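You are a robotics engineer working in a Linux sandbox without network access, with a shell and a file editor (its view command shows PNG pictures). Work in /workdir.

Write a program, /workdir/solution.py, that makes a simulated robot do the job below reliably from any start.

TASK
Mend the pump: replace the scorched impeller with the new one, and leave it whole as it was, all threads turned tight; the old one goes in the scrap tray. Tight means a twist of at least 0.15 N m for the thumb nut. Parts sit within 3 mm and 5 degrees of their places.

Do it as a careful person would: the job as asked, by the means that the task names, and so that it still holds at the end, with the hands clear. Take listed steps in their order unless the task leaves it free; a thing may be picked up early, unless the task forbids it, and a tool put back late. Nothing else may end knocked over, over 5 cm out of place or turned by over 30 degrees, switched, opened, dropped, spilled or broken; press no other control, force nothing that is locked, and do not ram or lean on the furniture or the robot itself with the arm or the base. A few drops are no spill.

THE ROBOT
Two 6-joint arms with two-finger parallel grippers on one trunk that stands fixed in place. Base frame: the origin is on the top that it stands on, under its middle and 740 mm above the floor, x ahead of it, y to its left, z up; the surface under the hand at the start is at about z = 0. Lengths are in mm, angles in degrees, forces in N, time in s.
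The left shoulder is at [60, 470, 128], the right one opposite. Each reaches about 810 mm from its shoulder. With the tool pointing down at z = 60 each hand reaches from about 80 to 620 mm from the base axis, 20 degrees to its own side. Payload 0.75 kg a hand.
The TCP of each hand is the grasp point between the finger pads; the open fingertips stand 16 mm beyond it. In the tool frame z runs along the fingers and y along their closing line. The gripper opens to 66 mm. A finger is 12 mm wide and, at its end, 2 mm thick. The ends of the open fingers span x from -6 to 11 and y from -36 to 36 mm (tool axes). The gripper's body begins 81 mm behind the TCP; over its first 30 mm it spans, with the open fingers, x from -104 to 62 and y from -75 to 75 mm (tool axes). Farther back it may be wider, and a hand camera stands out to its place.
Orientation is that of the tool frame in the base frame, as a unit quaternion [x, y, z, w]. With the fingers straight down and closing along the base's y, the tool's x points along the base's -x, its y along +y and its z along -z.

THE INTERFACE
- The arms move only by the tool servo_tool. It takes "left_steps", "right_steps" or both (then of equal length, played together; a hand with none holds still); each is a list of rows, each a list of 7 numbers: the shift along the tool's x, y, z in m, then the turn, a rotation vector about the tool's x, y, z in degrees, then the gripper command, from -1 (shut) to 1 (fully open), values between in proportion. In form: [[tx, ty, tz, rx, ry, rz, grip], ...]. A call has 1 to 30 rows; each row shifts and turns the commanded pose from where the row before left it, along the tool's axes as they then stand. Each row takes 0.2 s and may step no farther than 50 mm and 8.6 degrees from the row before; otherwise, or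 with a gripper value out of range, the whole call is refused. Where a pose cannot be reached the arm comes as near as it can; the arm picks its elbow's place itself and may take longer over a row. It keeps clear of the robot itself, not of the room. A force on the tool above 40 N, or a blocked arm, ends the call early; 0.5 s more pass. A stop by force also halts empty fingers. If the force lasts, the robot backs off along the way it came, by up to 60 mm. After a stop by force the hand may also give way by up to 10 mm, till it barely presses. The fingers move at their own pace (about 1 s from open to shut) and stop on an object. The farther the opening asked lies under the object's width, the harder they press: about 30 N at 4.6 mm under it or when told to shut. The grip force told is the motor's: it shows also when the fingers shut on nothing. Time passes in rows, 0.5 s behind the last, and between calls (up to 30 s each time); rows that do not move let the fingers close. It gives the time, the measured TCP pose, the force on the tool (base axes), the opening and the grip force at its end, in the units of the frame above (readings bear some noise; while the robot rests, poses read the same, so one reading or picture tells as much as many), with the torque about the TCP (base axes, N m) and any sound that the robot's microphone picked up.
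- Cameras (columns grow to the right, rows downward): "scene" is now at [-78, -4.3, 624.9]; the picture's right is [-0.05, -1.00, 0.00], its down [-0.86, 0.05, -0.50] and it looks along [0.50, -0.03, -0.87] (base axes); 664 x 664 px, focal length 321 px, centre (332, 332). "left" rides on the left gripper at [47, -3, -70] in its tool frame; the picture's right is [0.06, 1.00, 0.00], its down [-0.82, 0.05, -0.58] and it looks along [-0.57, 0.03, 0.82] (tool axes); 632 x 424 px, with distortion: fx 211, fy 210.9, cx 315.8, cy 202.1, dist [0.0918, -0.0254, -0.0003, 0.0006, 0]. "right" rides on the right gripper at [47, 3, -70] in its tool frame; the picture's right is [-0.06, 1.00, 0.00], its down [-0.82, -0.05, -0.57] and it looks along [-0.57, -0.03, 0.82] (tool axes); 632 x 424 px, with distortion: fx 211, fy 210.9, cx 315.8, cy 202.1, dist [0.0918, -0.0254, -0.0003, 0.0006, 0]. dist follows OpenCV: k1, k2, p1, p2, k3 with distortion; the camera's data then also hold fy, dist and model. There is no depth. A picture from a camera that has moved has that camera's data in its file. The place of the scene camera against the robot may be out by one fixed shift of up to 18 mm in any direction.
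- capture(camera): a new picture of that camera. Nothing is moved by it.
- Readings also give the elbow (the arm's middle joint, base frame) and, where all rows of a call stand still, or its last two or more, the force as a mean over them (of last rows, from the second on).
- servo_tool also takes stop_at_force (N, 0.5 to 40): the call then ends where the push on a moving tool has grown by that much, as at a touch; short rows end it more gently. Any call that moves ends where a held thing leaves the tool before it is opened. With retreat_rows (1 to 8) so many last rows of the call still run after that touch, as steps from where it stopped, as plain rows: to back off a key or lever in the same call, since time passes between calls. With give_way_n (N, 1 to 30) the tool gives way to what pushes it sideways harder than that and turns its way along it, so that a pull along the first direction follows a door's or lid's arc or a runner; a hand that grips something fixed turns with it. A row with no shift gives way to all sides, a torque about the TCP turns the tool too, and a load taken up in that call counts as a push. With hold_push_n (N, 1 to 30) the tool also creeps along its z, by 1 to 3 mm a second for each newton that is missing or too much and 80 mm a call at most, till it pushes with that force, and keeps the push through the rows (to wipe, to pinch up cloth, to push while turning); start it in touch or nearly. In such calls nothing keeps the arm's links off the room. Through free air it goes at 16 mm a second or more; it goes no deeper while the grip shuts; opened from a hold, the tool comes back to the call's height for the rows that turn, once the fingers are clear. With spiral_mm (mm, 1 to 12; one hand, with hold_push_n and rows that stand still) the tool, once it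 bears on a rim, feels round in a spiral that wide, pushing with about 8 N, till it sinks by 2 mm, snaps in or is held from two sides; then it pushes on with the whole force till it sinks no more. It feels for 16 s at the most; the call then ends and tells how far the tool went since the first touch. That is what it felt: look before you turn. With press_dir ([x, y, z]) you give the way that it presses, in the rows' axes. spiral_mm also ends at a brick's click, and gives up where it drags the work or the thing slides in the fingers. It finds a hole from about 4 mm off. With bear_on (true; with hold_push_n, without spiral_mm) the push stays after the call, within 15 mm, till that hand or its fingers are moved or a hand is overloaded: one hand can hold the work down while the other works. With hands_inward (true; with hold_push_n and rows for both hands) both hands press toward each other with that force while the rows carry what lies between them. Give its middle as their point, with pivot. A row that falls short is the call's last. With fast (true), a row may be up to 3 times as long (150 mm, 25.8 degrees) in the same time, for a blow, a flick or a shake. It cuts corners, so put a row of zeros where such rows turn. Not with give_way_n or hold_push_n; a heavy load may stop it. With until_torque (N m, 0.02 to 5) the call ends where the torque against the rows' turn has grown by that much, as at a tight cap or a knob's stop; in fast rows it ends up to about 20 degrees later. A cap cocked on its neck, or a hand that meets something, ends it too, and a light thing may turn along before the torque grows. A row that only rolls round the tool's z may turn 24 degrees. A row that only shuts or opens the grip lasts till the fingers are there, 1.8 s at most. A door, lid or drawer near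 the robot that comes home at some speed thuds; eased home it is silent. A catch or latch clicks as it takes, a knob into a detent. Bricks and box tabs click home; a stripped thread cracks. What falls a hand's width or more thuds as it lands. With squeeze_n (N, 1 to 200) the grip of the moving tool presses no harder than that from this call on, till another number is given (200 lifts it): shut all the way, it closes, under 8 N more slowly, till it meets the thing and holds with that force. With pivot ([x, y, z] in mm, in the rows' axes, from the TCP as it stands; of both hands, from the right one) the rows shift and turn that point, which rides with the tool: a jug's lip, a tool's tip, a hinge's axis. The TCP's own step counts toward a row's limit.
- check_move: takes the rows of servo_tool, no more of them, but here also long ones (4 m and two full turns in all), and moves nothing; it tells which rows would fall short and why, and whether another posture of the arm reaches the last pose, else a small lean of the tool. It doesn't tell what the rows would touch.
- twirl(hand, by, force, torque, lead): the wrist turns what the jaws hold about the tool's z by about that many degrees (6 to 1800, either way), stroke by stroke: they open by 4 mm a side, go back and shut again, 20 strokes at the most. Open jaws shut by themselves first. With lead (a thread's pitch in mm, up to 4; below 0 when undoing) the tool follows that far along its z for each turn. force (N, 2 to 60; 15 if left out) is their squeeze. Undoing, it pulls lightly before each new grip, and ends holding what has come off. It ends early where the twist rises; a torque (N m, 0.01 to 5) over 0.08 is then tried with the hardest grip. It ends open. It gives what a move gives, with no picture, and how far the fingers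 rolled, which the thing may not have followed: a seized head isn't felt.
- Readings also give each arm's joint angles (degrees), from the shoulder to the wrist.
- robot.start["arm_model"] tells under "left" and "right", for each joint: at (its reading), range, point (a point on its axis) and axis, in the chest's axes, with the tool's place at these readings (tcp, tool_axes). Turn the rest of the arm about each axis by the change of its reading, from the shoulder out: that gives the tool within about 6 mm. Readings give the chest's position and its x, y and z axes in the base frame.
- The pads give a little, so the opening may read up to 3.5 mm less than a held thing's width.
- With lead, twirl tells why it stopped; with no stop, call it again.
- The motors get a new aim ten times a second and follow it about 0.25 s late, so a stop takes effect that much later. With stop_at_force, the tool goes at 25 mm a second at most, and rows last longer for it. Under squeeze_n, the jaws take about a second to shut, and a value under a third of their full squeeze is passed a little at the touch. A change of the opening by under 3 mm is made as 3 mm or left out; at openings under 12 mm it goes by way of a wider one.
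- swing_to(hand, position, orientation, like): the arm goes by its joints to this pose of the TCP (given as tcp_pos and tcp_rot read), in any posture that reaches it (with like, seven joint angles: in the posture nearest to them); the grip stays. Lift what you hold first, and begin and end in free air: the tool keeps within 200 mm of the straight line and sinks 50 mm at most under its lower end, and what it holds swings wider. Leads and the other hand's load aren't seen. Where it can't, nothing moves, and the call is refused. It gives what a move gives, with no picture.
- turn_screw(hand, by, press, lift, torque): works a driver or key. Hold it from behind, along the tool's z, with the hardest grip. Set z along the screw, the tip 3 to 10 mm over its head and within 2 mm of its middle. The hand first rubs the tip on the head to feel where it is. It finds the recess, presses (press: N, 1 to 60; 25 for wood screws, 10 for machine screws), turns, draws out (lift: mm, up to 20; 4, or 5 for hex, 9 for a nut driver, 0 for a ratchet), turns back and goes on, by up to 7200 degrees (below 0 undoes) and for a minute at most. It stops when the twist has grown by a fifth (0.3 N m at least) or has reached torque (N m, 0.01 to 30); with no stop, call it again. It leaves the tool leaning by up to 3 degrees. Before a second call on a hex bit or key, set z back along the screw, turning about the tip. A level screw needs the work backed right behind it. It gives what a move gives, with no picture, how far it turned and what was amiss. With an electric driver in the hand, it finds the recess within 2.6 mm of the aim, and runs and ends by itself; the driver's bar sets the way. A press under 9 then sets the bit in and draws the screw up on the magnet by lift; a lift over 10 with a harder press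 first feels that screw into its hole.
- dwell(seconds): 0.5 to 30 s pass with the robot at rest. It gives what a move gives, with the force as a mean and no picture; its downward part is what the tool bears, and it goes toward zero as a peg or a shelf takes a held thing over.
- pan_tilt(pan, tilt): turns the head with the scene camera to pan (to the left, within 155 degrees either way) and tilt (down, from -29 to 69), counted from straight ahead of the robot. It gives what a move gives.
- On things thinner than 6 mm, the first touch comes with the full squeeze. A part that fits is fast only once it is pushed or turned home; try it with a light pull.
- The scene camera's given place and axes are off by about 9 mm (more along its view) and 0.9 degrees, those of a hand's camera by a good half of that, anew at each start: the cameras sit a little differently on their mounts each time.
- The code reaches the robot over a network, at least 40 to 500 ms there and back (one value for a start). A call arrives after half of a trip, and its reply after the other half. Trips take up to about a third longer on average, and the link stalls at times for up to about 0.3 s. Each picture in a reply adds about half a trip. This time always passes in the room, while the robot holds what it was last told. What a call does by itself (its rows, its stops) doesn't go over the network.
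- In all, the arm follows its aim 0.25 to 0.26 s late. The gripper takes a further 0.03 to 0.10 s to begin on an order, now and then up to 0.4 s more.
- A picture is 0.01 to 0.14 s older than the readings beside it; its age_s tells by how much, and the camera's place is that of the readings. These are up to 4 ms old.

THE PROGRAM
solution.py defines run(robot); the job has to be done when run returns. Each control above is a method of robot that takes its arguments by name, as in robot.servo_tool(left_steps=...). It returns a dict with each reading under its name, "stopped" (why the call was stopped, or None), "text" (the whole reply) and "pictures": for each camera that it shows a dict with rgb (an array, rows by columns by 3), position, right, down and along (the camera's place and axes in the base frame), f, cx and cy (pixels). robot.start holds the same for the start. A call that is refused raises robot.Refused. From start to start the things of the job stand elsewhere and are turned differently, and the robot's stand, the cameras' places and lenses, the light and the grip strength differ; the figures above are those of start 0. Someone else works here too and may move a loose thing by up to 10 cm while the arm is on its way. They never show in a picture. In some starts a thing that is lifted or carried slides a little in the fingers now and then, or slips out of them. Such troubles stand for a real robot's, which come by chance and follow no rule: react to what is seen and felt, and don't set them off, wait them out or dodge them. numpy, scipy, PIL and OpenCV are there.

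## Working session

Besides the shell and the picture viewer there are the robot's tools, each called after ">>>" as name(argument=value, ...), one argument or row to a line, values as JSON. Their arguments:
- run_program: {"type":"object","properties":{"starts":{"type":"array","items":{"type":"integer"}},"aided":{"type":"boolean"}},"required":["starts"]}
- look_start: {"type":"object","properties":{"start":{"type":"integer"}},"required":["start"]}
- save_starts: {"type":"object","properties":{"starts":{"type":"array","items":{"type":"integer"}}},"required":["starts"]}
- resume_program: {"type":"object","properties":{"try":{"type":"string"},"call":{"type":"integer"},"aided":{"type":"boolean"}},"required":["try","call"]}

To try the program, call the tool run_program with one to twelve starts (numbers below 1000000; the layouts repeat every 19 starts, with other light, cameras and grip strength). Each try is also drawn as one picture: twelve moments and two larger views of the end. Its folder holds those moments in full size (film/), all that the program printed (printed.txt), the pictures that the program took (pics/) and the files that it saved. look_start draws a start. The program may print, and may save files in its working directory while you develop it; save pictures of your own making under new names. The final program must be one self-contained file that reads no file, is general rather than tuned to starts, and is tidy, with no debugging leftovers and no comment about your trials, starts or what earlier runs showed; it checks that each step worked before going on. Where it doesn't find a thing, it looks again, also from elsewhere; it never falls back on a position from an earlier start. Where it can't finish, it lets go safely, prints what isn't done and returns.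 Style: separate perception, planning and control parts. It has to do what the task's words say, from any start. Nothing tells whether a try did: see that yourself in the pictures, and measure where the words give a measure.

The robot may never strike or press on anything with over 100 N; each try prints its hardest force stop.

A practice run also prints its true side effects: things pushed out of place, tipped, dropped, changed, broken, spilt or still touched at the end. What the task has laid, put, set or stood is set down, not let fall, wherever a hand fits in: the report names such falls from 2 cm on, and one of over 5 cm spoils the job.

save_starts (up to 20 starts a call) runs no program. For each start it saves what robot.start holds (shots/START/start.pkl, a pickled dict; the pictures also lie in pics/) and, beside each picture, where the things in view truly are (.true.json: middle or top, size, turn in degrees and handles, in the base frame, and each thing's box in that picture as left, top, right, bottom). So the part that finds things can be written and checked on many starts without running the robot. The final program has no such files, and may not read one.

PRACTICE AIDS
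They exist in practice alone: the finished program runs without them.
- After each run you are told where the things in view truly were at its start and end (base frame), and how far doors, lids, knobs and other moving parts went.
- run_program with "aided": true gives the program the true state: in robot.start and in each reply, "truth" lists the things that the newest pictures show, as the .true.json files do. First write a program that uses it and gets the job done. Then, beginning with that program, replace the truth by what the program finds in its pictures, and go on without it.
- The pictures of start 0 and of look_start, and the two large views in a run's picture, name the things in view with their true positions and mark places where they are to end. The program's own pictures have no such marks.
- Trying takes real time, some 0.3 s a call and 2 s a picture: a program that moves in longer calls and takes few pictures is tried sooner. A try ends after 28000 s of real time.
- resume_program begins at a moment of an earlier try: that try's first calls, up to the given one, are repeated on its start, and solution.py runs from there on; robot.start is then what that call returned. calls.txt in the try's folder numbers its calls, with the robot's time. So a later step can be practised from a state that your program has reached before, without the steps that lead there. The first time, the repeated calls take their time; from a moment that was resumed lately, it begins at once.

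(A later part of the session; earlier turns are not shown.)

```bash
cd /workdir; cat src/6_job.py
```

```text
# ========================================================================================= the job

ROUGH, FINE = (1., 1.5, 1.2, 2.), (.55, .8, .8, 1.)
STROKE = 96             # the roll of one stroke on a nut
SNAG = 9                # a pull of so many N is more than a loose part takes
TIGHT = .25             # N m beyond the wrist's friction


class Bench:
    """Finds, takes, carries and puts things, and keeps the world up to date."""

    def __init__(self, robot):
        self.robot, self.world = robot, World()
        self.hands = [Hand(robot, 'left'), Hand(robot, 'right')]
        self.scene_shift = np.zeros(3)

    # ---- getting about

    def travel(self, hand, goal, *ignored):
        hand.follow(plan_way(hand, goal, self.world.blocks(hand.load, *ignored)))

    def rest(self, hand):
        if hand.parked:
            return
        goal = at(270, 390 * hand.outward) @ tool_at(230, 0)
        if self.world.pump is None:
            hand.move(goal)
        else:
            self.travel(hand, goal)
        hand.parked = True

    def engage(self, hand):
        """Clears the bench for this hand. Before its first work it is calibrated on the pump."""
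        for other in self.hands:
            if other is not hand:
                self.rest(other)
        if not hand.calibrated:
            self.calibrate(hand)
            self.hover_over_pump(hand)

    def calibrate(self, hand):
        for roll in (0, 50, -100):
            if roll:
                hand.move(hand.pose @ at(yaw=roll))
            hand.calibrate()
            if hand.calibrated:
                return
        raise Trouble(f'the {hand.side} camera does not make out its fingers')

    def hover_over_pump(self, hand):
        """Looks at the pump from above, or from as near as the hand gets, and corrects the hand by it."""
        top = max(block.top for block in self.world.blocks())
        views = [at(*self.world.pump[:2, 3]) @ at(y=hand.outward * aside) @ tool_at(top + height, yaw)
                 for aside in (0, 60, 120, 180) for height in (45, 25) for yaw in (0, 180, 30, -30)]
        for view in itertools.islice(filter(hand.reaches, views), 0, 8, 2):
            self.travel(hand, view)
            if self.fix(hand, hand.look(), leeway=70):
                return
        raise PumpLost('the pump is not seen from above')

    # ---- seeing

    def scene(self):
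        view = View(self.robot.capture(camera='scene')['pictures']['scene'])
        view.pose = shifted(view.pose, self.scene_shift)
        return view

    def head_turns(self):
        """Scene views, one after the other, each with the head turned elsewhere."""
        yield self.scene()
        for pan, tilt in ((0, 58), (25, 55), (-25, 55), (0, 58)):
            self.robot.pan_tilt(pan=pan, tilt=tilt)
            yield self.scene()

    def survey(self):
        """Finds mat, pump, tray and new impeller, and gives the hand that suits the pump best."""
        world = self.world
        for hand in self.hands:
            self.rest(hand)
        for view in self.head_turns():
            mat = find_mat(view)
            if mat:
                world.mat, world.mat_half = mat
                pump = find_pump(view, world.pump_shape(), lambda point: world.inset(point) > 0)
                if pump.holds(.5, 60):
                    break
        else:
            raise Trouble('the pump is not found')
        world.pump = at(*pump.pose[:2, 3], 0, yaw_of(pump.pose))
        hand = max(self.hands, key=lambda h: ease(h, [raised(world.pump @ seat, 70) for seat in NUT_SEATS]))
        self.engage(hand)
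        world.pump = shifted(world.pump, -hand.shift * [1, 1, 0])
        hand.shift = hand.shift * [0, 0, 1]
        self.scene_shift = world.pump[:3, 3] - pump.pose[:3, 3]
        view.pose = shifted(view.pose, self.scene_shift)
        world.mat, world.mat_half = find_mat(view)
        for thing in (world.tray, world.new):
            thing.pose = next(iter(self.candidates(view, thing)), None)
        return hand

    def relocate_pump(self):
        """Looks for the pump all around its last place."""
        world = self.world
        for hand in self.hands:
            self.rest(hand)
        for view in self.head_turns():
            fit = find_pump_near(view, world.pump_shape(), world.pump)
            if fit.holds(.5, 40):
                top = view.on_level(view.project(apply(fit.pose, MOTOR_CENTRE)), MOTOR_CENTRE[2])[0]
                pump = at(*top[:2], 0, yaw_of(fit.pose))
                if not within(offset(pump, world.pump), (15, 1, 1, 6)):
                    world.pump = pump
                return
        raise Trouble('the pump is not found')

    def fix(self, hand, view, unsure=None, leeway=0):
        """Corrects the hand's pose, and the view's, by the pump in the view."""
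        shape, pump = self.world.pump_shape(unsure), self.world.pump
        fit = track_pump(view, shape, pump, leeway)
        if not leeway and not fit.holds(.6, 40):
            fit = best_of([fit, track_pump(view, shape, pump, 30)])
        if fit.holds(.5, 30):
            hand.correct(pump @ inv(fit.pose) @ hand.pose)
            view.pose = hand.pose @ hand.mount
        return fit.holds(.5, 30)

    def see_pump(self, hand, unsure=None, leeway=0):
        view = self.see_load(hand) if hand.load else hand.look()
        if not self.fix(hand, view, unsure, leeway):
            raise PumpLost('the pump is not seen clearly')
        return view

    def see_load(self, hand):
        """Measures how the load sits in the fingers. Gives the view, with the load masked."""
        view, part = hand.look(), hand.load.part
        fit = track_part(view, part, hand.load_pose, (2, 3, 3, 3))
        if not fit.holds(.65):
            fit = best_of([fit, track_part(view, part, hand.load_pose, (6, 6, 15, 15), leeway=20)])
        if not fit.holds(.45):
            raise Mishap(f'the {part.name} is not seen in the fingers')
        hand.hold = inv(hand.pose) @ fit.pose
        view.hide(part.shape, fit.pose)
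        return view

    def candidates(self, view, thing):
        """Where the view shows the thing's colour and no other known thing is; the likeliest first."""
        world = self.world
        others = [world.pose_of(other) for other in world.things if other is not thing and other.part is thing.part]
        for other in world.things:
            if other.seat is not None:
                view.hide(other.part.shape, world.pose_of(other))
        view.hide(MOTOR, world.pump)
        places = [T for T in colour_places(view, thing.part) if world.within_bounds(T[:3, 3])
                  and all(pose is None or apart(T, pose) > 20 for pose in others)]
        last = world.pump if thing.pose is None else thing.pose
        return sorted(places, key=lambda T: apart(T, last) - 2 * min(0, world.inset(T[:3, 3])))

    def spot(self, hand, thing):
        """Looks for a loose thing from where the hand is, and notes its pose if it is found."""
        view, part = self.see_load(hand) if hand.load else hand.look(), thing.part
        seen = view.hidden.copy()
        places = self.candidates(view, thing)[:3]
        view.hidden = seen
        if thing.pose is not None and all(apart(place, thing.pose) > 15 for place in places):
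            places.append(part.stood(thing.pose))
        for place in places:
            fit = find_part(view, part, place)
            if fit.holds(.55, 20) and colour_share(view, part, fit.pose) > .4:
                thing.pose = fit.pose
                return True
        return False

    def search(self, thing):
        """Finds a thing that is not where it was: by the scene camera, then from above."""
        world = self.world
        for hand in self.hands:
            if not hand.load:
                self.rest(hand)
        last = world.pump if thing.pose is None else thing.pose
        grid = [world.mat @ at(x, y) for x in (-160, -40, 80) for y in range(-300, 301, 150)]
        places = self.candidates(self.scene(), thing)[:3] + sorted([last, *grid], key=lambda T: apart(T, last))
        for place in places:
            hand = next((h for h in self.hands if h.load), None) or max(self.hands, key=lambda h: ease(h, [place]))
            self.engage(hand)
            height = MAT_Z + thing.part.height + 55 + thing.part.radius
            views = [at(*place[:2, 3]) @ tool_at(height, yaw) for yaw in range(0, 360, 45)]
            blocks = world.blocks(hand.load)
            views = [raised(T, max(0, lift_needed(apply(T, hand_points(hand)), blocks))) for T in views]
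            best = pick_pose(hand, world, views, hand_points(hand), [], 0)
            if best is not None:
                self.travel(hand, views[best])
                if self.spot(hand, thing):
                    return
        raise Trouble(f'the {thing.part.name} is not found')

    # ---- taking and putting

    def close_in(self, hand, thing, grip, watch):
        """Brings the open fingers round the thing; watch() looks and updates what is known."""
        part = thing.part
        for back, tolerance in ((min(part.height - part.hold + 6, 30), ROUGH), (0, FINE)):
            def goal():
                return self.world.pose_of(thing) @ backed(grip, back)

            hand.move(goal(), step=4)
            for _ in range(5):
                hand.settle(goal(), tolerance)
                if not back:
                    hand.relax()
                watch()
                if within(offset(hand.pose, goal()), 2 * np.array(tolerance)):
                    break
            else:
                raise Mishap(f'the fingers do not get round the {part.name}')

    def shut_on(self, hand, thing):
        hand.grip(0)
        if abs(hand.gap - thing.part.gap) > 3:
            raise Mishap(f'the fingers shut to {hand.gap} mm on the {thing.part.name}')

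    def carry(self, hand, thing, tool):
        """Notes that the thing is in the fingers, which gripped it at this pose of the tool."""
        hand.load, hand.hold = thing, inv(tool) @ self.world.pose_of(thing)
        thing.seat = thing.pose = None

    def reach_on_pump(self, hand, thing, grip):
        self.engage(hand)
        hand.grip(thing.part.opening)
        self.travel(hand, raised(self.world.pose_of(thing) @ grip, hover_lift(thing.part)))
        self.see_pump(hand, leeway=40)

    def pick_up(self, thing, preferred):
        """Takes a loose thing from the bench, with the preferred hand if it can. Gives the hand."""
        world, part = self.world, thing.part
        if thing.pose is None:
            self.search(thing)
        for _ in range(8):
            for hand in sorted(self.hands, key=lambda h: h is not preferred):
                grip = plan_grip(hand, world, thing)
                if grip is not None:
                    break
            else:
                raise Trouble(f'the {part.name} is out of reach')
            self.engage(hand)
            if hand.gap_order != part.opening:
                hand.grip(part.opening)
            self.travel(hand, thing.pose @ backed(grip, hover_lift(part)), thing)
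            if not self.spot(hand, thing):
                self.search(thing)
                continue
            grip = plan_grip(hand, world, thing)
            if grip is not None and within(offset(backed(hand.pose, -hover_lift(part)), thing.pose @ grip),
                                           (12, 15, 14, 20)):
                break
        else:
            raise Mishap(f'the {part.name} does not stay put')

        def watch():
            view = hand.look()
            fit = levelled(view, part, track_part(view, part, thing.pose, (4, 4, 4, 5), leeway=10))
            if not fit.holds(.5):
                raise Mishap(f'the {part.name} is no longer between the fingers')
            thing.pose = fit.pose

        self.close_in(hand, thing, grip, watch)
        self.shut_on(hand, thing)
        self.carry(hand, thing, hand.pose)
        hand.move(raised(hand.pose, 30), step=6)
        self.see_load(hand)
        return hand

    def fetch(self, thing, hands):
        """Gets a loose thing into one of these hands, gripped from its top.

        It is put down and taken anew if it has to be turned up, or handed over by the other hand.
        """
        for _ in range(8):
            hand = next((h for h in self.hands if h.load is thing), None) or self.pick_up(thing, hands[0])
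            if hand in hands and skew_of(hand.hold) < 20:
                return hand
            self.park(hand, [hand] if hand in hands else self.hands)
        raise Trouble(f'the {thing.part.name} cannot be taken by its top')

    def set_down(self, hand, place):
        """Lowers the load onto its place till it bears, lets go, rises and sees how it lies."""
        thing, part = hand.load, hand.load.part
        hand.move(raised(place, 12) @ inv(hand.hold), step=5)
        free = [hand.force[2]]
        while hand.load_pose[2, 3] > place[2, 3] - 25 and len(free) < 20:
            if hand.push([0, 0, -2.5]) < 1.5 and hand.force[2] > np.median(free) + 3:
                break
            free.append(min(hand.force[2], np.median(free) + 2))
        else:
            raise Mishap(f'the {part.name} finds nothing to stand on')
        if hand.load_pose[2, 3] > place[2, 3] + 10:
            raise Mishap(f'something lies where the {part.name} is to go')
        thing.pose = hand.load_pose
        hand.release(part.opening)
        hand.move(raised(hand.pose, hover_lift(part)), step=6)
        if not self.spot(hand, thing):
            self.search(thing)

    def park(self, hand, hands):
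        """Puts the load on a free spot of the mat that these hands reach."""
        world, thing = self.world, hand.load
        spot = plan_parking(world, thing, hands, clutter(self.scene()))
        place = plan_set_down(hand, world, spot, world.blocks(thing))
        if place is None:
            raise Trouble(f'the {thing.part.name} cannot be put down')
        self.travel(hand, raised(place, 32) @ inv(hand.hold))
        self.see_load(hand)
        self.set_down(hand, place)

    def insert(self, hand, seat, depth, force):
        """Lowers the load till it snaps in, or bears with this force at most depth over its seat.

        The pictures guide it all the way.
        """
        part, goal = hand.load.part, self.world.pump @ seat

        def over(height):
            return raised(goal, height) @ inv(hand.hold)

        self.travel(hand, over(part.entry + 22))
        self.see_pump(hand, leeway=40)
        hand.settle(over(part.entry + 20), FINE, tries=5)
        self.see_pump(hand)
        hand.move(over(part.entry + 9), step=2)
        friction, stalls = [hand.force[2]], 0
        for _ in range(80):
            self.see_pump(hand)
            miss = offset(goal, hand.load_pose)
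            if miss[2] > part.entry + 2:
                friction.append(hand.force[2])
            push, home = hand.force - [0, 0, np.median(friction)], miss[2] < depth
            if home and (push[2] > force or 'snap' in hand.heard):
                return
            stalls += not home and push[2] > TOUCH
            if stalls > 24:
                break
            hand.push(*plan_push(part, miss, push, home))
        raise Mishap(f'the {part.name} sticks {miss[2]:.1f} mm over its seat')

    def draw_off(self, hand, thing, limit):
        """Pulls the gripped thing up, with limit N at most, till it is clear of the studs.

        If it holds fast it is let go on its seat. Gives whether it came off.
        """
        start, seat = hand.pose, thing.seat
        for _ in range(40):
            way = offset(start, hand.pose)
            if -hand.force[2] > (limit if way[2] < 4 else SNAG):
                break
            if way[2] > 4 and not hand.load:
                self.carry(hand, thing, start)
            if seat[2, 3] + way[2] > STUD_TOP + 5:
                self.see_load(hand)
                return True
            hand.push([*(.3 * beyond(hand.force[:2], 3) - .4 * way[:2]), 4 if hand.load else 2.5])
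        hand.move(start, step=3, free=False)
        hand.release(thing.part.opening)
        thing.seat = seat
        return False

    def recover(self):
        """After a mishap: frees the fingers and rises."""
        for hand in self.hands:
            if hand.parked:
                continue
            if not hand.load:
                hand.release(min(max(hand.gap + 10, hand.gap_order), hand.OPEN))
            for lift in (45, 25):
                if hand.reaches(raised(hand.pose, lift)):
                    hand.move(raised(hand.pose, lift), step=4, free=False)
                    break


class Repair(Bench):
    """The steps of the repair. Each starts from the world as it is, so that it can be repeated."""

    worker = None

    def steps(self):
        world = self.world
        return [('find the pump', self.begin),
                *((f'take off nut {i + 1}', self.take_off_nut, nut) for i, nut in enumerate(world.nuts)),
                ('take off the housing', self.take_off_housing),
                ('put the scorched impeller in the tray', self.scrap_old_impeller),
                ('fit the new impeller', self.fit_new_impeller),
                ('put the housing back', self.fit_housing),
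                *((f'tighten nut {i + 1}', self.fit_nut, nut, NUT_SEATS[i]) for i, nut in enumerate(world.nuts)),
                ('check the pump', self.inspect)]

    def attempt(self, step, *arguments, tries=6):
        for remaining in reversed(range(tries)):
            try:
                return step(*arguments)
            except Mishap as mishap:
                if not remaining:
                    raise
                print(f'{mishap}; trying again')
                if isinstance(mishap, Slip):
                    mishap.thing.pose = self.world.landing(mishap.thing)
                try:
                    self.recover()
                    if isinstance(mishap, PumpLost):
                        self.relocate_pump()
                except Mishap as second:
                    print(second)

    def begin(self):
        self.worker = self.survey()

    def hands_for(self, *poses):
        """The hands that can work at these poses, the one that does so most easily first."""
        poses = [raised(T, TIP + 50) for T in poses]
        hands = sorted(self.hands, key=lambda hand: -ease(hand, poses))
        return [hand for hand in hands if ease(hand, poses) > 8]

    def put_aside(self, thing):
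        self.park(self.fetch(thing, [self.worker]), [self.worker])

    # ---- nuts

    def nut_grip(self, hand, seat, way):
        """The grip at the start of a stroke (way: 1 tightens, -1 undoes), in the nut's frame."""
        middle = max((0, 180), key=lambda yaw: hand.spare(self.world.pump @ seat @ tool_at(NUT.hold, yaw))[5])
        return tool_at(NUT.hold, middle + way * STROKE / 2)

    def watch_nut(self, hand, nut):
        """Measures the nut's height over its seat."""
        view = self.see_pump(hand, unsure=nut)
        fit = track_part(view, NUT, self.world.pose_of(nut), (.5, 5, 1, 1))
        if not fit.holds(.5):
            raise Mishap('the nut is not seen on its stud')
        nut.seat = raised(nut.seat, (inv(self.world.pump) @ fit.pose)[2, 3] - nut.seat[2, 3])
        return nut.seat[2, 3] - NUT_SEATS[0][2, 3]

    def reach_nut(self, hand, nut, grip):
        self.reach_on_pump(hand, nut, grip)
        self.close_in(hand, nut, grip, lambda: self.watch_nut(hand, nut))

    def stay_over(self, hand, nut, grip):
        height = self.watch_nut(hand, nut)
        goal = self.world.pose_of(nut) @ grip
        if abs(offset(hand.pose, goal)[5]) > 5:
            hand.move(goal)
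        if not within(offset(hand.pose, goal), (1.3, 1.8, 2, 5)):
            hand.settle(goal, (.8, 1.2, 1.2, 2))
            hand.relax()
        return height

    @staticmethod
    def stroke(way, rate=24):
        """The rows of one stroke on a nut and those of the way back with open fingers."""
        ahead = [(0, 0)] + [(way * rate, 0)] * (STROKE // rate) + [(0, 0)]
        back = [(0, NUT.opening)] + [(-way * 24, NUT.opening)] * (STROKE // 24) + [(0, NUT.opening)]
        return ahead, back

    def take_off_nut(self, nut):
        """Undoes the nut till it rises no more, lifts it off and parks it."""
        hand = self.worker
        if nut.seat is not None:
            grip = self.nut_grip(hand, nut.seat, -1)
            self.reach_nut(hand, nut, grip)
            heights = []
            for _ in range(30):
                hand.roll(2 * sum(self.stroke(-1), []))
                heights.append(self.stay_over(hand, nut, grip))
                if len(heights) > 2 and heights[-1] < heights[-3] + .3:
                    hand.settle(self.world.pose_of(nut) @ grip, FINE)
                    self.shut_on(hand, nut)
                    if self.draw_off(hand, nut, SNAG):
                        break
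                    heights.clear()
            else:
                raise Trouble('a nut does not come off')
        self.put_aside(nut)

    def fit_nut(self, nut, seat):
        hand = self.worker
        grip = self.nut_grip(hand, seat, 1)
        if nut.seat is None:
            self.fetch(nut, [hand])
            hand.hold = hand.hold @ at(yaw=yaw_of(inv(hand.hold) @ inv(grip)))
            self.insert(hand, seat, depth=THREAD_LENGTH + 2, force=3)
            hand.load, nut.seat = None, raised(seat, THREAD_LENGTH)
            hand.roll(sum(self.stroke(1), []))
            hand.relax()
        else:
            self.reach_nut(hand, nut, grip)
        friction = []
        for _ in range(45):
            height = self.stay_over(hand, nut, grip)
            if height > 2:
                hand.roll(2 * sum(self.stroke(1), []))
                continue
            ahead, back = self.stroke(1, rate=8)
            if hand.roll(ahead, until_torque=.15):
                friction.append(hand.twist)
                hand.roll(back)
                continue
            tight = self.tighten(hand, TIGHT + np.clip(np.median(friction or [0]), .04, .1))
            hand.release(NUT.opening)
            if tight:
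                break
        else:
            raise Trouble('a nut does not run down its thread')
        if self.watch_nut(hand, nut) > 1.5:
            raise Trouble('a nut binds over its seat')
        hand.move(raised(hand.pose, hover_lift(NUT)), step=5)

    @staticmethod
    def tighten(hand, twist):
        for _ in range(12):
            hand.roll([(3, 0)])
            if hand.twist > twist:
                return True
        return False

    # ---- housing

    def take_off_housing(self):
        housing = self.world.housing
        if housing.seat is not None:
            self.take_from_pump(self.worker, housing, 16)
        self.put_aside(housing)

    def take_from_pump(self, hand, thing, limit):
        grip = plan_grip(hand, self.world, thing)
        if grip is None:
            raise Trouble(f'the {thing.part.name} is out of reach')
        self.reach_on_pump(hand, thing, grip)
        self.close_in(hand, thing, grip, lambda: self.see_pump(hand))
        self.shut_on(hand, thing)
        if not self.draw_off(hand, thing, limit):
            raise Mishap(f'the {thing.part.name} does not come off')

    def fit_housing(self):
        hand, housing = self.worker, self.world.housing
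        if housing.seat is not None:
            self.take_from_pump(hand, housing, 16)
        self.insert(self.fetch(housing, [hand]), HOUSING_SEAT, depth=2, force=7.5)
        self.leave_on_pump(hand, HOUSING_SEAT)

    def leave_on_pump(self, hand, seat):
        """Lets go of the load and checks that it sits on its seat."""
        thing, part = hand.load, hand.load.part
        hand.release(part.opening)
        thing.seat = seat
        hand.move(raised(hand.pose, hover_lift(part)), step=3)
        view = self.see_pump(hand, unsure=thing)
        fit = track_part(view, part, self.world.pose_of(thing), (2, 3, 3, 3))
        if not fit.holds(.5) or not within(offset(fit.pose, self.world.pose_of(thing)), (2, 2.2, 3.5, 4.5)):
            raise Mishap(f'the {part.name} does not sit on its seat')

    # ---- impellers

    def scrap_old_impeller(self):
        world, old, tray = self.world, self.world.old, self.world.tray
        if tray.pose is None:
            self.search(tray)
        if old.seat is not None:
            at_pump = self.hands_for(world.pose_of(old))
            hand = next((h for h in at_pump if h in self.hands_for(tray.pose)), self.worker)
            self.take_from_pump(hand, old, 32)
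        elif old.pose is not None:
            self.search(old)
        for _ in range(5):
            if world.in_tray(old):
                return
            hand = self.fetch(old, self.hands_for(tray.pose))
            floor = raised(upright(tray.pose), TRAY_FLOOR)
            place = plan_put(hand, world, turns_of(floor, 90), world.blocks(old, tray))
            if place is None:
                raise Trouble('the tray is out of reach')
            self.travel(hand, raised(place, 45) @ inv(hand.hold))
            if not self.see_tray(hand):
                self.search(tray)
            elif apart(tray.pose, place) < 20:
                self.set_down(hand, shifted(place, tray.pose[:3, 3] + [0, 0, TRAY_FLOOR] - place[:3, 3]))
        raise Mishap('the scorched impeller is not in the tray')

    def see_tray(self, hand):
        view, tray = self.see_load(hand), self.world.tray
        fit = track_part(view, TRAY, upright(tray.pose), (15, 4, .5, 6), leeway=40)
        if fit.holds(.5, 15) and colour_share(view, TRAY, fit.pose) > .5:
            tray.pose = upright(fit.pose)
            return True
        return False

    def fit_new_impeller(self):
        world, new = self.world, self.world.new
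        if new.seat is not None:
            self.take_from_pump(self.worker, new, 32)
        hand = self.fetch(new, self.hands_for(world.pump @ IMPELLER_SEAT))
        place = plan_put(hand, world, turns_of(world.pump @ IMPELLER_SEAT, 90), [])
        if place is None:
            raise Trouble('the shaft is out of reach')
        seat = inv(world.pump) @ place
        self.insert(hand, seat, depth=4, force=30)
        self.leave_on_pump(hand, seat)

    def inspect(self):
        """Tries every nut once more, and sees to it that the scorched impeller still lies in the tray."""
        hand = self.worker
        for nut, seat in zip(self.world.nuts, NUT_SEATS):
            self.reach_nut(hand, nut, self.nut_grip(hand, seat, 1))
            self.shut_on(hand, nut)
            tight = self.tighten(hand, TIGHT + .03)
            hand.release(NUT.opening)
            hand.move(raised(hand.pose, hover_lift(NUT)), step=5)
            if not tight:
                self.fit_nut(nut, seat)
        self.scrap_old_impeller()

    def leave(self):
        """Puts down whatever is still held and takes the hands clear."""
        for hand in self.hands:
            try:
                if hand.load:
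                    self.park(hand, [hand])
                if not hand.parked:
                    self.recover()
                    self.rest(hand)
            except Trouble as trouble:
                print(f'the {hand.side} hand is not clear: {trouble}')


def run(robot):
    repair = Repair(robot)
    steps = repair.steps()
    try:
        while steps:
            repair.attempt(*steps[0][1:])
            steps.pop(0)
        print('The pump is mended.')
    except Trouble as trouble:
        print(f'Giving up: {trouble}. Not done: {"; ".join(step[0] for step in steps)}.')
    repair.leave()
```

```bash
cd /workdir; cat src/1_geometry.py src/2_models.py
```

```text
"""Mends the pump.

The three thumb nuts and the housing come off and are parked on the mat, the scorched impeller goes
into the scrap tray, the new one is pushed onto the shaft, and housing and nuts go back on.

The scene camera tells roughly where things are. For all close work, edge models of the parts are
fitted to the hand camera's pictures, and the pump is the reference that corrects the arms' readings.
Lengths are in mm and angles in degrees; a pose is a 4 x 4 matrix.
"""
import itertools
from dataclasses import dataclass, field
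from typing import NamedTuple

import cv2
import numpy as np
from scipy.spatial import cKDTree
from scipy.spatial.transform import Rotation


class Trouble(Exception):
    """The job cannot be finished."""


class Mishap(Trouble):
    """A step went wrong, but may be tried again."""


class Slip(Mishap):
    """A thing has left the fingers."""

    def __init__(self, thing):
        super().__init__(f'the {thing.part.name} slipped out of the fingers')
        self.thing = thing


class PumpLost(Mishap):
    """The pump is not seen where it stood."""


# ======================================================================================== geometry

def rot(v):
    return cv2.Rodrigues(np.asarray(v, float))[0]


def rotvec(R):
    return Rotation.from_matrix(R).as_rotvec()


def make(R, p):
    T = np.eye(4)
    T[:3, :3], T[:3, 3] = R, p
    return T


def at(x=0., y=0., z=0., yaw=0.):
    return make(rot([0, 0, np.radians(yaw)]), [x, y, z])


def inv(T):
    return make(T[:3, :3].T, -T[:3, :3].T @ T[:3, 3])


def apply(T, points):
    return np.asarray(points) @ T[:3, :3].T + T[:3, 3]


def unit(v):
    return np.asarray(v, float) / np.linalg.norm(v, axis=-1, keepdims=True)


def beyond(values, limit):
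    """By how much each value exceeds the limit, either way."""
    return values - np.clip(values, -limit, limit)


def shifted(T, d):
    return make(T[:3, :3], T[:3, 3] + d)


def raised(T, height):
    return shifted(T, [0, 0, height])


def backed(T, distance):
    """The tool drawn back along its fingers."""
    return T @ at(z=-distance)


def pitched(angle):
    return make(rot([0, np.radians(angle), 0]), 0)


def nudged(T, x, centre):
    """T shifted by x[:3] and turned about centre by x[3:] (radians), all in its own frame."""
    R = rot(x[3:])
    return T @ make(R, centre - R @ centre + x[:3])


def offset(A, B):
    """The shift and the turn that lead from pose A to pose B, in the outer frame's axes."""
    return np.r_[B[:3, 3] - A[:3, 3], np.degrees(rotvec(B[:3, :3] @ A[:3, :3].T))]


def within(error, tolerance):
    """Whether an offset keeps to a tolerance: sideways, in height, in tilt and in yaw."""
    sizes = np.hypot(*error[:2]), abs(error[2]), np.hypot(*error[3:5]), abs(error[5])
    return bool(np.all(np.less(sizes, tolerance)))


def apart(A, B):
    return float(np.hypot(*(A[:2, 3] - B[:2, 3])))


def yaw_of(T):
    return float(np.degrees(np.arctan2(T[1, 0] - T[0, 1], T[0, 0] + T[1, 1])))


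def tilt_of(T):
    return float(np.degrees(np.arccos(np.clip(T[2, 2], -1, 1))))


def skew_of(grip):
    """By how much a grip (or a hold) differs from one that comes straight down on a thing."""
    return 180 - tilt_of(grip)


def upright(T):
    return at(*T[:3, 3], yaw_of(T))


def between(A, B, step, turn):
    """Poses on the straight way from A to B, at most step mm and turn degrees apart."""
    r, d = rotvec(A[:3, :3].T @ B[:3, :3]), B[:3, 3] - A[:3, 3]
    n = int(np.ceil(max(np.linalg.norm(d) / step, np.degrees(np.linalg.norm(r)) / turn, 1)))
    return [make(A[:3, :3] @ rot(r * i / n), A[:3, 3] + d * i / n) for i in range(1, n + 1)]


def circle(radius, n, span=(0, 360)):
    a = np.radians(span[0] + (span[1] - span[0]) * (np.arange(n) + .5) / n)
    return radius * np.column_stack([np.cos(a), np.sin(a), 0 * a])


def rectangle(x, y, half_x, half_y):
    return np.array([[-1, -1], [1, -1], [1, 1], [-1, 1]]) * [half_x, half_y] + [x, y]


# ============================================================================= models of the things

class Shape:
    """A rigid thing: convex solids, which hide what lies behind them, and the edges to look for.

    Of a solid, the edges named are looked for: t for top, b for bottom, s for a cylinder's sides
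    and f for the far half of its top.
    """

    def __init__(self):
        self.cylinders, self.prisms, self.hulls, self.flanks = [], [], [], []
        self.points, self.tangents, self.backs = np.zeros((3, 0, 3))

    def _add_edges(self, points, tangents, backs=0):
        """An edge counts only for an eye on the side that its back points to."""
        self.points = np.vstack([self.points, points])
        self.tangents = np.vstack([self.tangents, tangents])
        self.backs = np.vstack([self.backs, np.broadcast_to(backs, np.shape(points))])

    def ring(self, centre, radius, n, span=(0, 360), far_half=False):
        spokes = circle(1, n, span)
        self._add_edges(centre + radius * spokes, np.cross([0, 0, 1], spokes), -spokes * far_half)

    def line(self, a, b, n):
        way = np.subtract(b, a)
        self._add_edges(a + np.outer((np.arange(n) + .5) / n, way), np.tile(unit(way), (n, 1)))

    def cylinder(self, xy, radius, z0, z1, edges='', n=20, n_side=6):
        self.cylinders.append((inv(at(*xy)), radius, z0, z1))
        self.hulls.append(np.vstack([circle(radius, 16) + [*xy, z] for z in (z0, z1)]))
        for edge, z in (('t', z1), ('f', z1), ('b', z0)):
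            if edge in edges:
                self.ring([*xy, z], radius, n, far_half=edge == 'f')
        if 's' in edges:
            self.flanks.append((at(*xy), radius, np.linspace(z0, z1, n_side + 2)[1:-1]))

    def prism(self, corners, z0, z1, edges='', n=20):
        """The corners run counter-clockwise."""
        a = np.array(corners, float)
        b = np.roll(a, -1, 0)
        normals = unit(np.cross(np.column_stack([b - a, np.zeros(len(a))]), [0, 0, 1]))
        self.prisms.append((np.vstack([normals, [0, 0, 1], [0, 0, -1]]),
                            np.r_[(normals[:, :2] * a).sum(1), z1, -z0]))
        self.hulls.append(np.array([[*p, z] for p in a for z in (z0, z1)]))
        if 't' in edges:
            for p, q in zip(a, b):
                self.line([*p, z1], [*q, z1], n)

    def join(self, other, T, edges=True):
        R = T[:3, :3]
        self.cylinders += [(F @ inv(T), *size) for F, *size in other.cylinders]
        self.prisms += [(N @ R.T, d + N @ R.T @ T[:3, 3]) for N, d in other.prisms]
        self.hulls += [apply(T, hull) for hull in other.hulls]
        if edges:
            self.flanks += [(T @ F, *size) for F, *size in other.flanks]
            self._add_edges(apply(T, other.points), other.tangents @ R.T, other.backs @ R.T)
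        return self

    def hides(self, points, eye, skin=.25):
        """Which of the points lie behind a solid, seen from the eye."""
        hidden = np.zeros(len(points), bool)
        for F, radius, z0, z1 in self.cylinders:
            p = apply(F, points)
            d = apply(F, eye) - p + 1e-9
            a, b = (d[:, :2] ** 2).sum(1), (p[:, :2] * d[:, :2]).sum(1)
            square = b * b - a * ((p[:, :2] ** 2).sum(1) - (radius - skin) ** 2)
            root = np.sqrt(np.maximum(square, 0))
            s0, s1 = (z0 + skin - p[:, 2]) / d[:, 2], (z1 - skin - p[:, 2]) / d[:, 2]
            enter = np.maximum(np.maximum((-b - root) / a, np.minimum(s0, s1)), 0)
            leave = np.minimum(np.minimum((-b + root) / a, np.maximum(s0, s1)), 1)
            hidden |= (square > 0) & (enter < leave)
        for N, d in self.prisms:
            rate = (eye - points) @ N.T + 1e-9
            s = (d - skin - points @ N.T) / rate
            enter = np.maximum(np.where(rate < 0, s, 0).max(1), 0)
            hidden |= enter < np.minimum(np.where(rate > 0, s, 1).min(1), 1)
        return hidden

    def edges(self, eye):
        """Points and tangents of the edges in sight from the eye."""
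        counted = ((eye - self.points) * self.backs).sum(1) >= 0
        points, tangents = [self.points[counted]], [self.tangents[counted]]
        for F, radius, heights in self.flanks:
            x, y, _ = apply(inv(F), eye)
            spread = np.arccos(radius / max(np.hypot(x, y), radius))
            for a in np.arctan2(y, x) + np.array([spread, -spread]):
                points.append(apply(F, [[radius * np.cos(a), radius * np.sin(a), z] for z in heights]))
                tangents.append(np.tile(F[:3, 2], (len(heights), 1)))
        points, tangents = np.vstack(points), np.vstack(tangents)
        seen = ~self.hides(points, eye)
        return points[seen], tangents[seen]


MAT_Z = 11.             # the top of the green mat, on which everything stands
TIP = 16.               # the fingertips lie this far beyond the TCP
STUD_ANGLES = (0, 115, -115)
STUDS = [48 * np.array([np.cos(a), np.sin(a)]) for a in np.radians(STUD_ANGLES)]
STUD_TOP = 123.
THREAD_LENGTH = 4.8     # a nut this far over its seat is off the thread


def motor_shape():
    """The motor on its plate. The origin lies on the table, under the shaft."""
    s = Shape()
    s.prism(rectangle(0, 0, 54.5, 69.35), MAT_Z, 24.4, 't', n=24)
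    s.prism(rectangle(0, 0, 24, 30), 20, 55)
    s.prism(rectangle(0, -44, 20, 16), 20, 58)
    lobe, corners = 8.9, []
    for i in range(3):
        a, b, c = (STUDS[k % 3] for k in (i - 1, i, i + 1))
        normals = [unit([d[1], -d[0]]) for d in (b - a, c - b)]
        first, last = (np.degrees(np.arctan2(n[1], n[0])) for n in normals)
        s.ring([*b, 85], lobe, 8, (first, first + (last - first) % 360))
        for stretch in ((0, .22), (.78, 1)):
            s.line(*([*(b + (c - b) * t + lobe * normals[1]), 85] for t in stretch), 7)
        s.ring([0, 0, 85], 35.9, 9, (last - 18, last + 18))
        corners += [b + lobe * n for n in (normals[0], unit(sum(normals)), normals[1])]
        s.cylinder(b, 2.44, 85, 119, 's', n_side=10)
        s.cylinder(b, 1.47, 119, STUD_TOP, 't', n=8)
    s.prism(corners, 80, 85)
    s.cylinder([0, 0], 35.9, 60, 85)
    s.cylinder([0, 0], 27.75, 85, 88.26, 't', n=44)
    return s


def housing_shape():
    s = Shape()
    for stud, angle in zip(STUDS, STUD_ANGLES):
        s.cylinder(stud, 7.56, 0, 26.2, 'ts')
        s.ring([*stud, 26.2], 3.08, 12)
        s.prism(apply(at(yaw=angle), np.pad(rectangle(36, 0, 6, 2), ((0, 0), (0, 1))))[:, :2], 0, 24)
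    s.cylinder([0, 0], 31, 0, 26.4, 'ts', n=60)
    s.cylinder([0, 0], 12.77, 26, 51, 's')
    s.cylinder([0, 0], 12.98, 51, 56.24, 't', n=36)
    s.ring([0, 0, 56.24], 9.83, 30)
    outlet = Shape()
    outlet.cylinder([0, 0], 9.49, 26, 62, 's', n_side=14)
    outlet.cylinder([0, 0], 10, 62, 68)
    return s.join(outlet, make(rot([0, -np.pi / 2, 0]), [0, 0, 12.75]))


def nut_shape():
    s = Shape()
    s.cylinder([0, 0], 11.37, 4.3, 14, 'tbs', n=36, n_side=3)
    s.cylinder([0, 0], 7, 0, 4.3, 'bs', n=22, n_side=2)
    for z in (0, 14):
        s.ring([0, 0, z], 2.7, 12)
    return s


def impeller_shape():
    s, vane = Shape(), Shape()
    s.cylinder([0, 0], 22.03, 0, 2.5, 'fb', n=48)
    s.cylinder([0, 0], 7.4, 0, 15.8, 't', n=24)
    s.cylinder([0, 0], 6.31, 0, 17, 't')
    vane.prism(rectangle(13.72, 0, 7.72, 1.2), 0, 11.9)
    for y in (-1.2, 1.2):
        vane.line([8, y, 11.9], [20.5, y, 11.9], 6)
    for yaw in range(0, 360, 90):
        s.join(vane, at(yaw=yaw))
    return s


def tray_shape():
    s = Shape()
    for k in (1, -1):
        s.line([-50, 47.5 * k, 28], [50, 47.5 * k, 28], 20)
        s.line([60 * k, -38, 28], [60 * k, 38, 28], 16)
    s.hulls.append(np.array([[*p, 28] for p in rectangle(0, 0, 60, 47.5)]))
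    return s


def finger_shape(gap):
    """The fingers as the hand camera sees them, in the tool's frame."""
    s = Shape()
    corners = np.array([[8.42, 2.06, TIP], [8.42, -.1, TIP], [-1.34, -.1, TIP],
                        [-17.82, 4.56, -30], [13.76, 13.14, -10]]) + [0, gap / 2, 0]
    for side in (1, -1):
        c = corners * [1, side, 1]
        s.line(c[1], c[2], 6)
        s.line(c[0], c[4], 20)
        s.line(c[2], c[3], 30)
        s.hulls.append(c)
    return s


@dataclass(frozen=True, eq=False)
class Part:
    """A kind of loose thing. Its frame lies in the middle of its foot, z up."""
    name: str
    shape: Shape
    colour: str
    radius: float
    height: float
    middle: float           # the height of what the cameras mostly see of it
    area: float             # of what they see, in square mm
    symmetry: int           # it looks the same after a turn by this angle
    plumb: float            # a measured lean below this angle is put down to noise
    grips: tuple = ()       # the yaws of the tool at which it can be gripped
    hold: float = 0         # the height of the fingertips when they grip it
    gap: float = 0          # the fingers' gap on it
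    opening: float = 0      # and around it
    entry: float = 0        # it first meets the pump this far over its seat
    falls: tuple = ()       # the tilts at which it may lie after a fall, each with a turn about its axis

    @property
    def centre(self):
        return np.array([0, 0, self.middle])

    @property
    def hull(self):
        return np.vstack(self.shape.hulls)

    def laid(self, T, level=MAT_Z):
        """T raised or lowered till the part lies on the level."""
        return raised(T, level - apply(T, self.hull)[:, 2].min())

    def stood(self, T):
        """T made upright about the part's centre."""
        return at(*(apply(T, self.centre) - self.centre), yaw_of(T))


NUT = Part('thumb nut', nut_shape(), 'brass', 11.4, 14, 11, 480, 15, 11,
           tuple(range(0, 360, 15)), hold=4.8, gap=21.3, opening=32, entry=12,
           falls=((45, 0), (90, 0), (180, 0)))
HOUSING = Part('housing', housing_shape(), 'white', 62, 56, 26, 4500, 360, 0,
               (90, -90), hold=32, gap=23.8, opening=42, entry=38)
NEW_IMPELLER, OLD_IMPELLER = (
    Part(name, impeller_shape(), colour, 22, 17, 6, 1500, 90, 5,
         (0, 90, 180, 270), hold=1.5, gap=42.3, opening=52, entry=14,
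         falls=((92, 0), (122, 45), (153, 45), (162, 0), (180, 0)))
    for name, colour in (('new impeller', 'blue'), ('scorched impeller', 'brown')))
TRAY = Part('scrap tray', tray_shape(), 'red', 70, 28, 20, 11400, 180, 20)
TRAY_FLOOR = 4.

MOTOR = motor_shape()
MOTOR_CENTRE = np.array([0, 0, 100.])
IMPELLER_SEAT, HOUSING_SEAT = at(z=89.3), at(z=85)
NUT_SEATS = [at(*stud, 111, angle) for stud, angle in zip(STUDS, STUD_ANGLES)]
```

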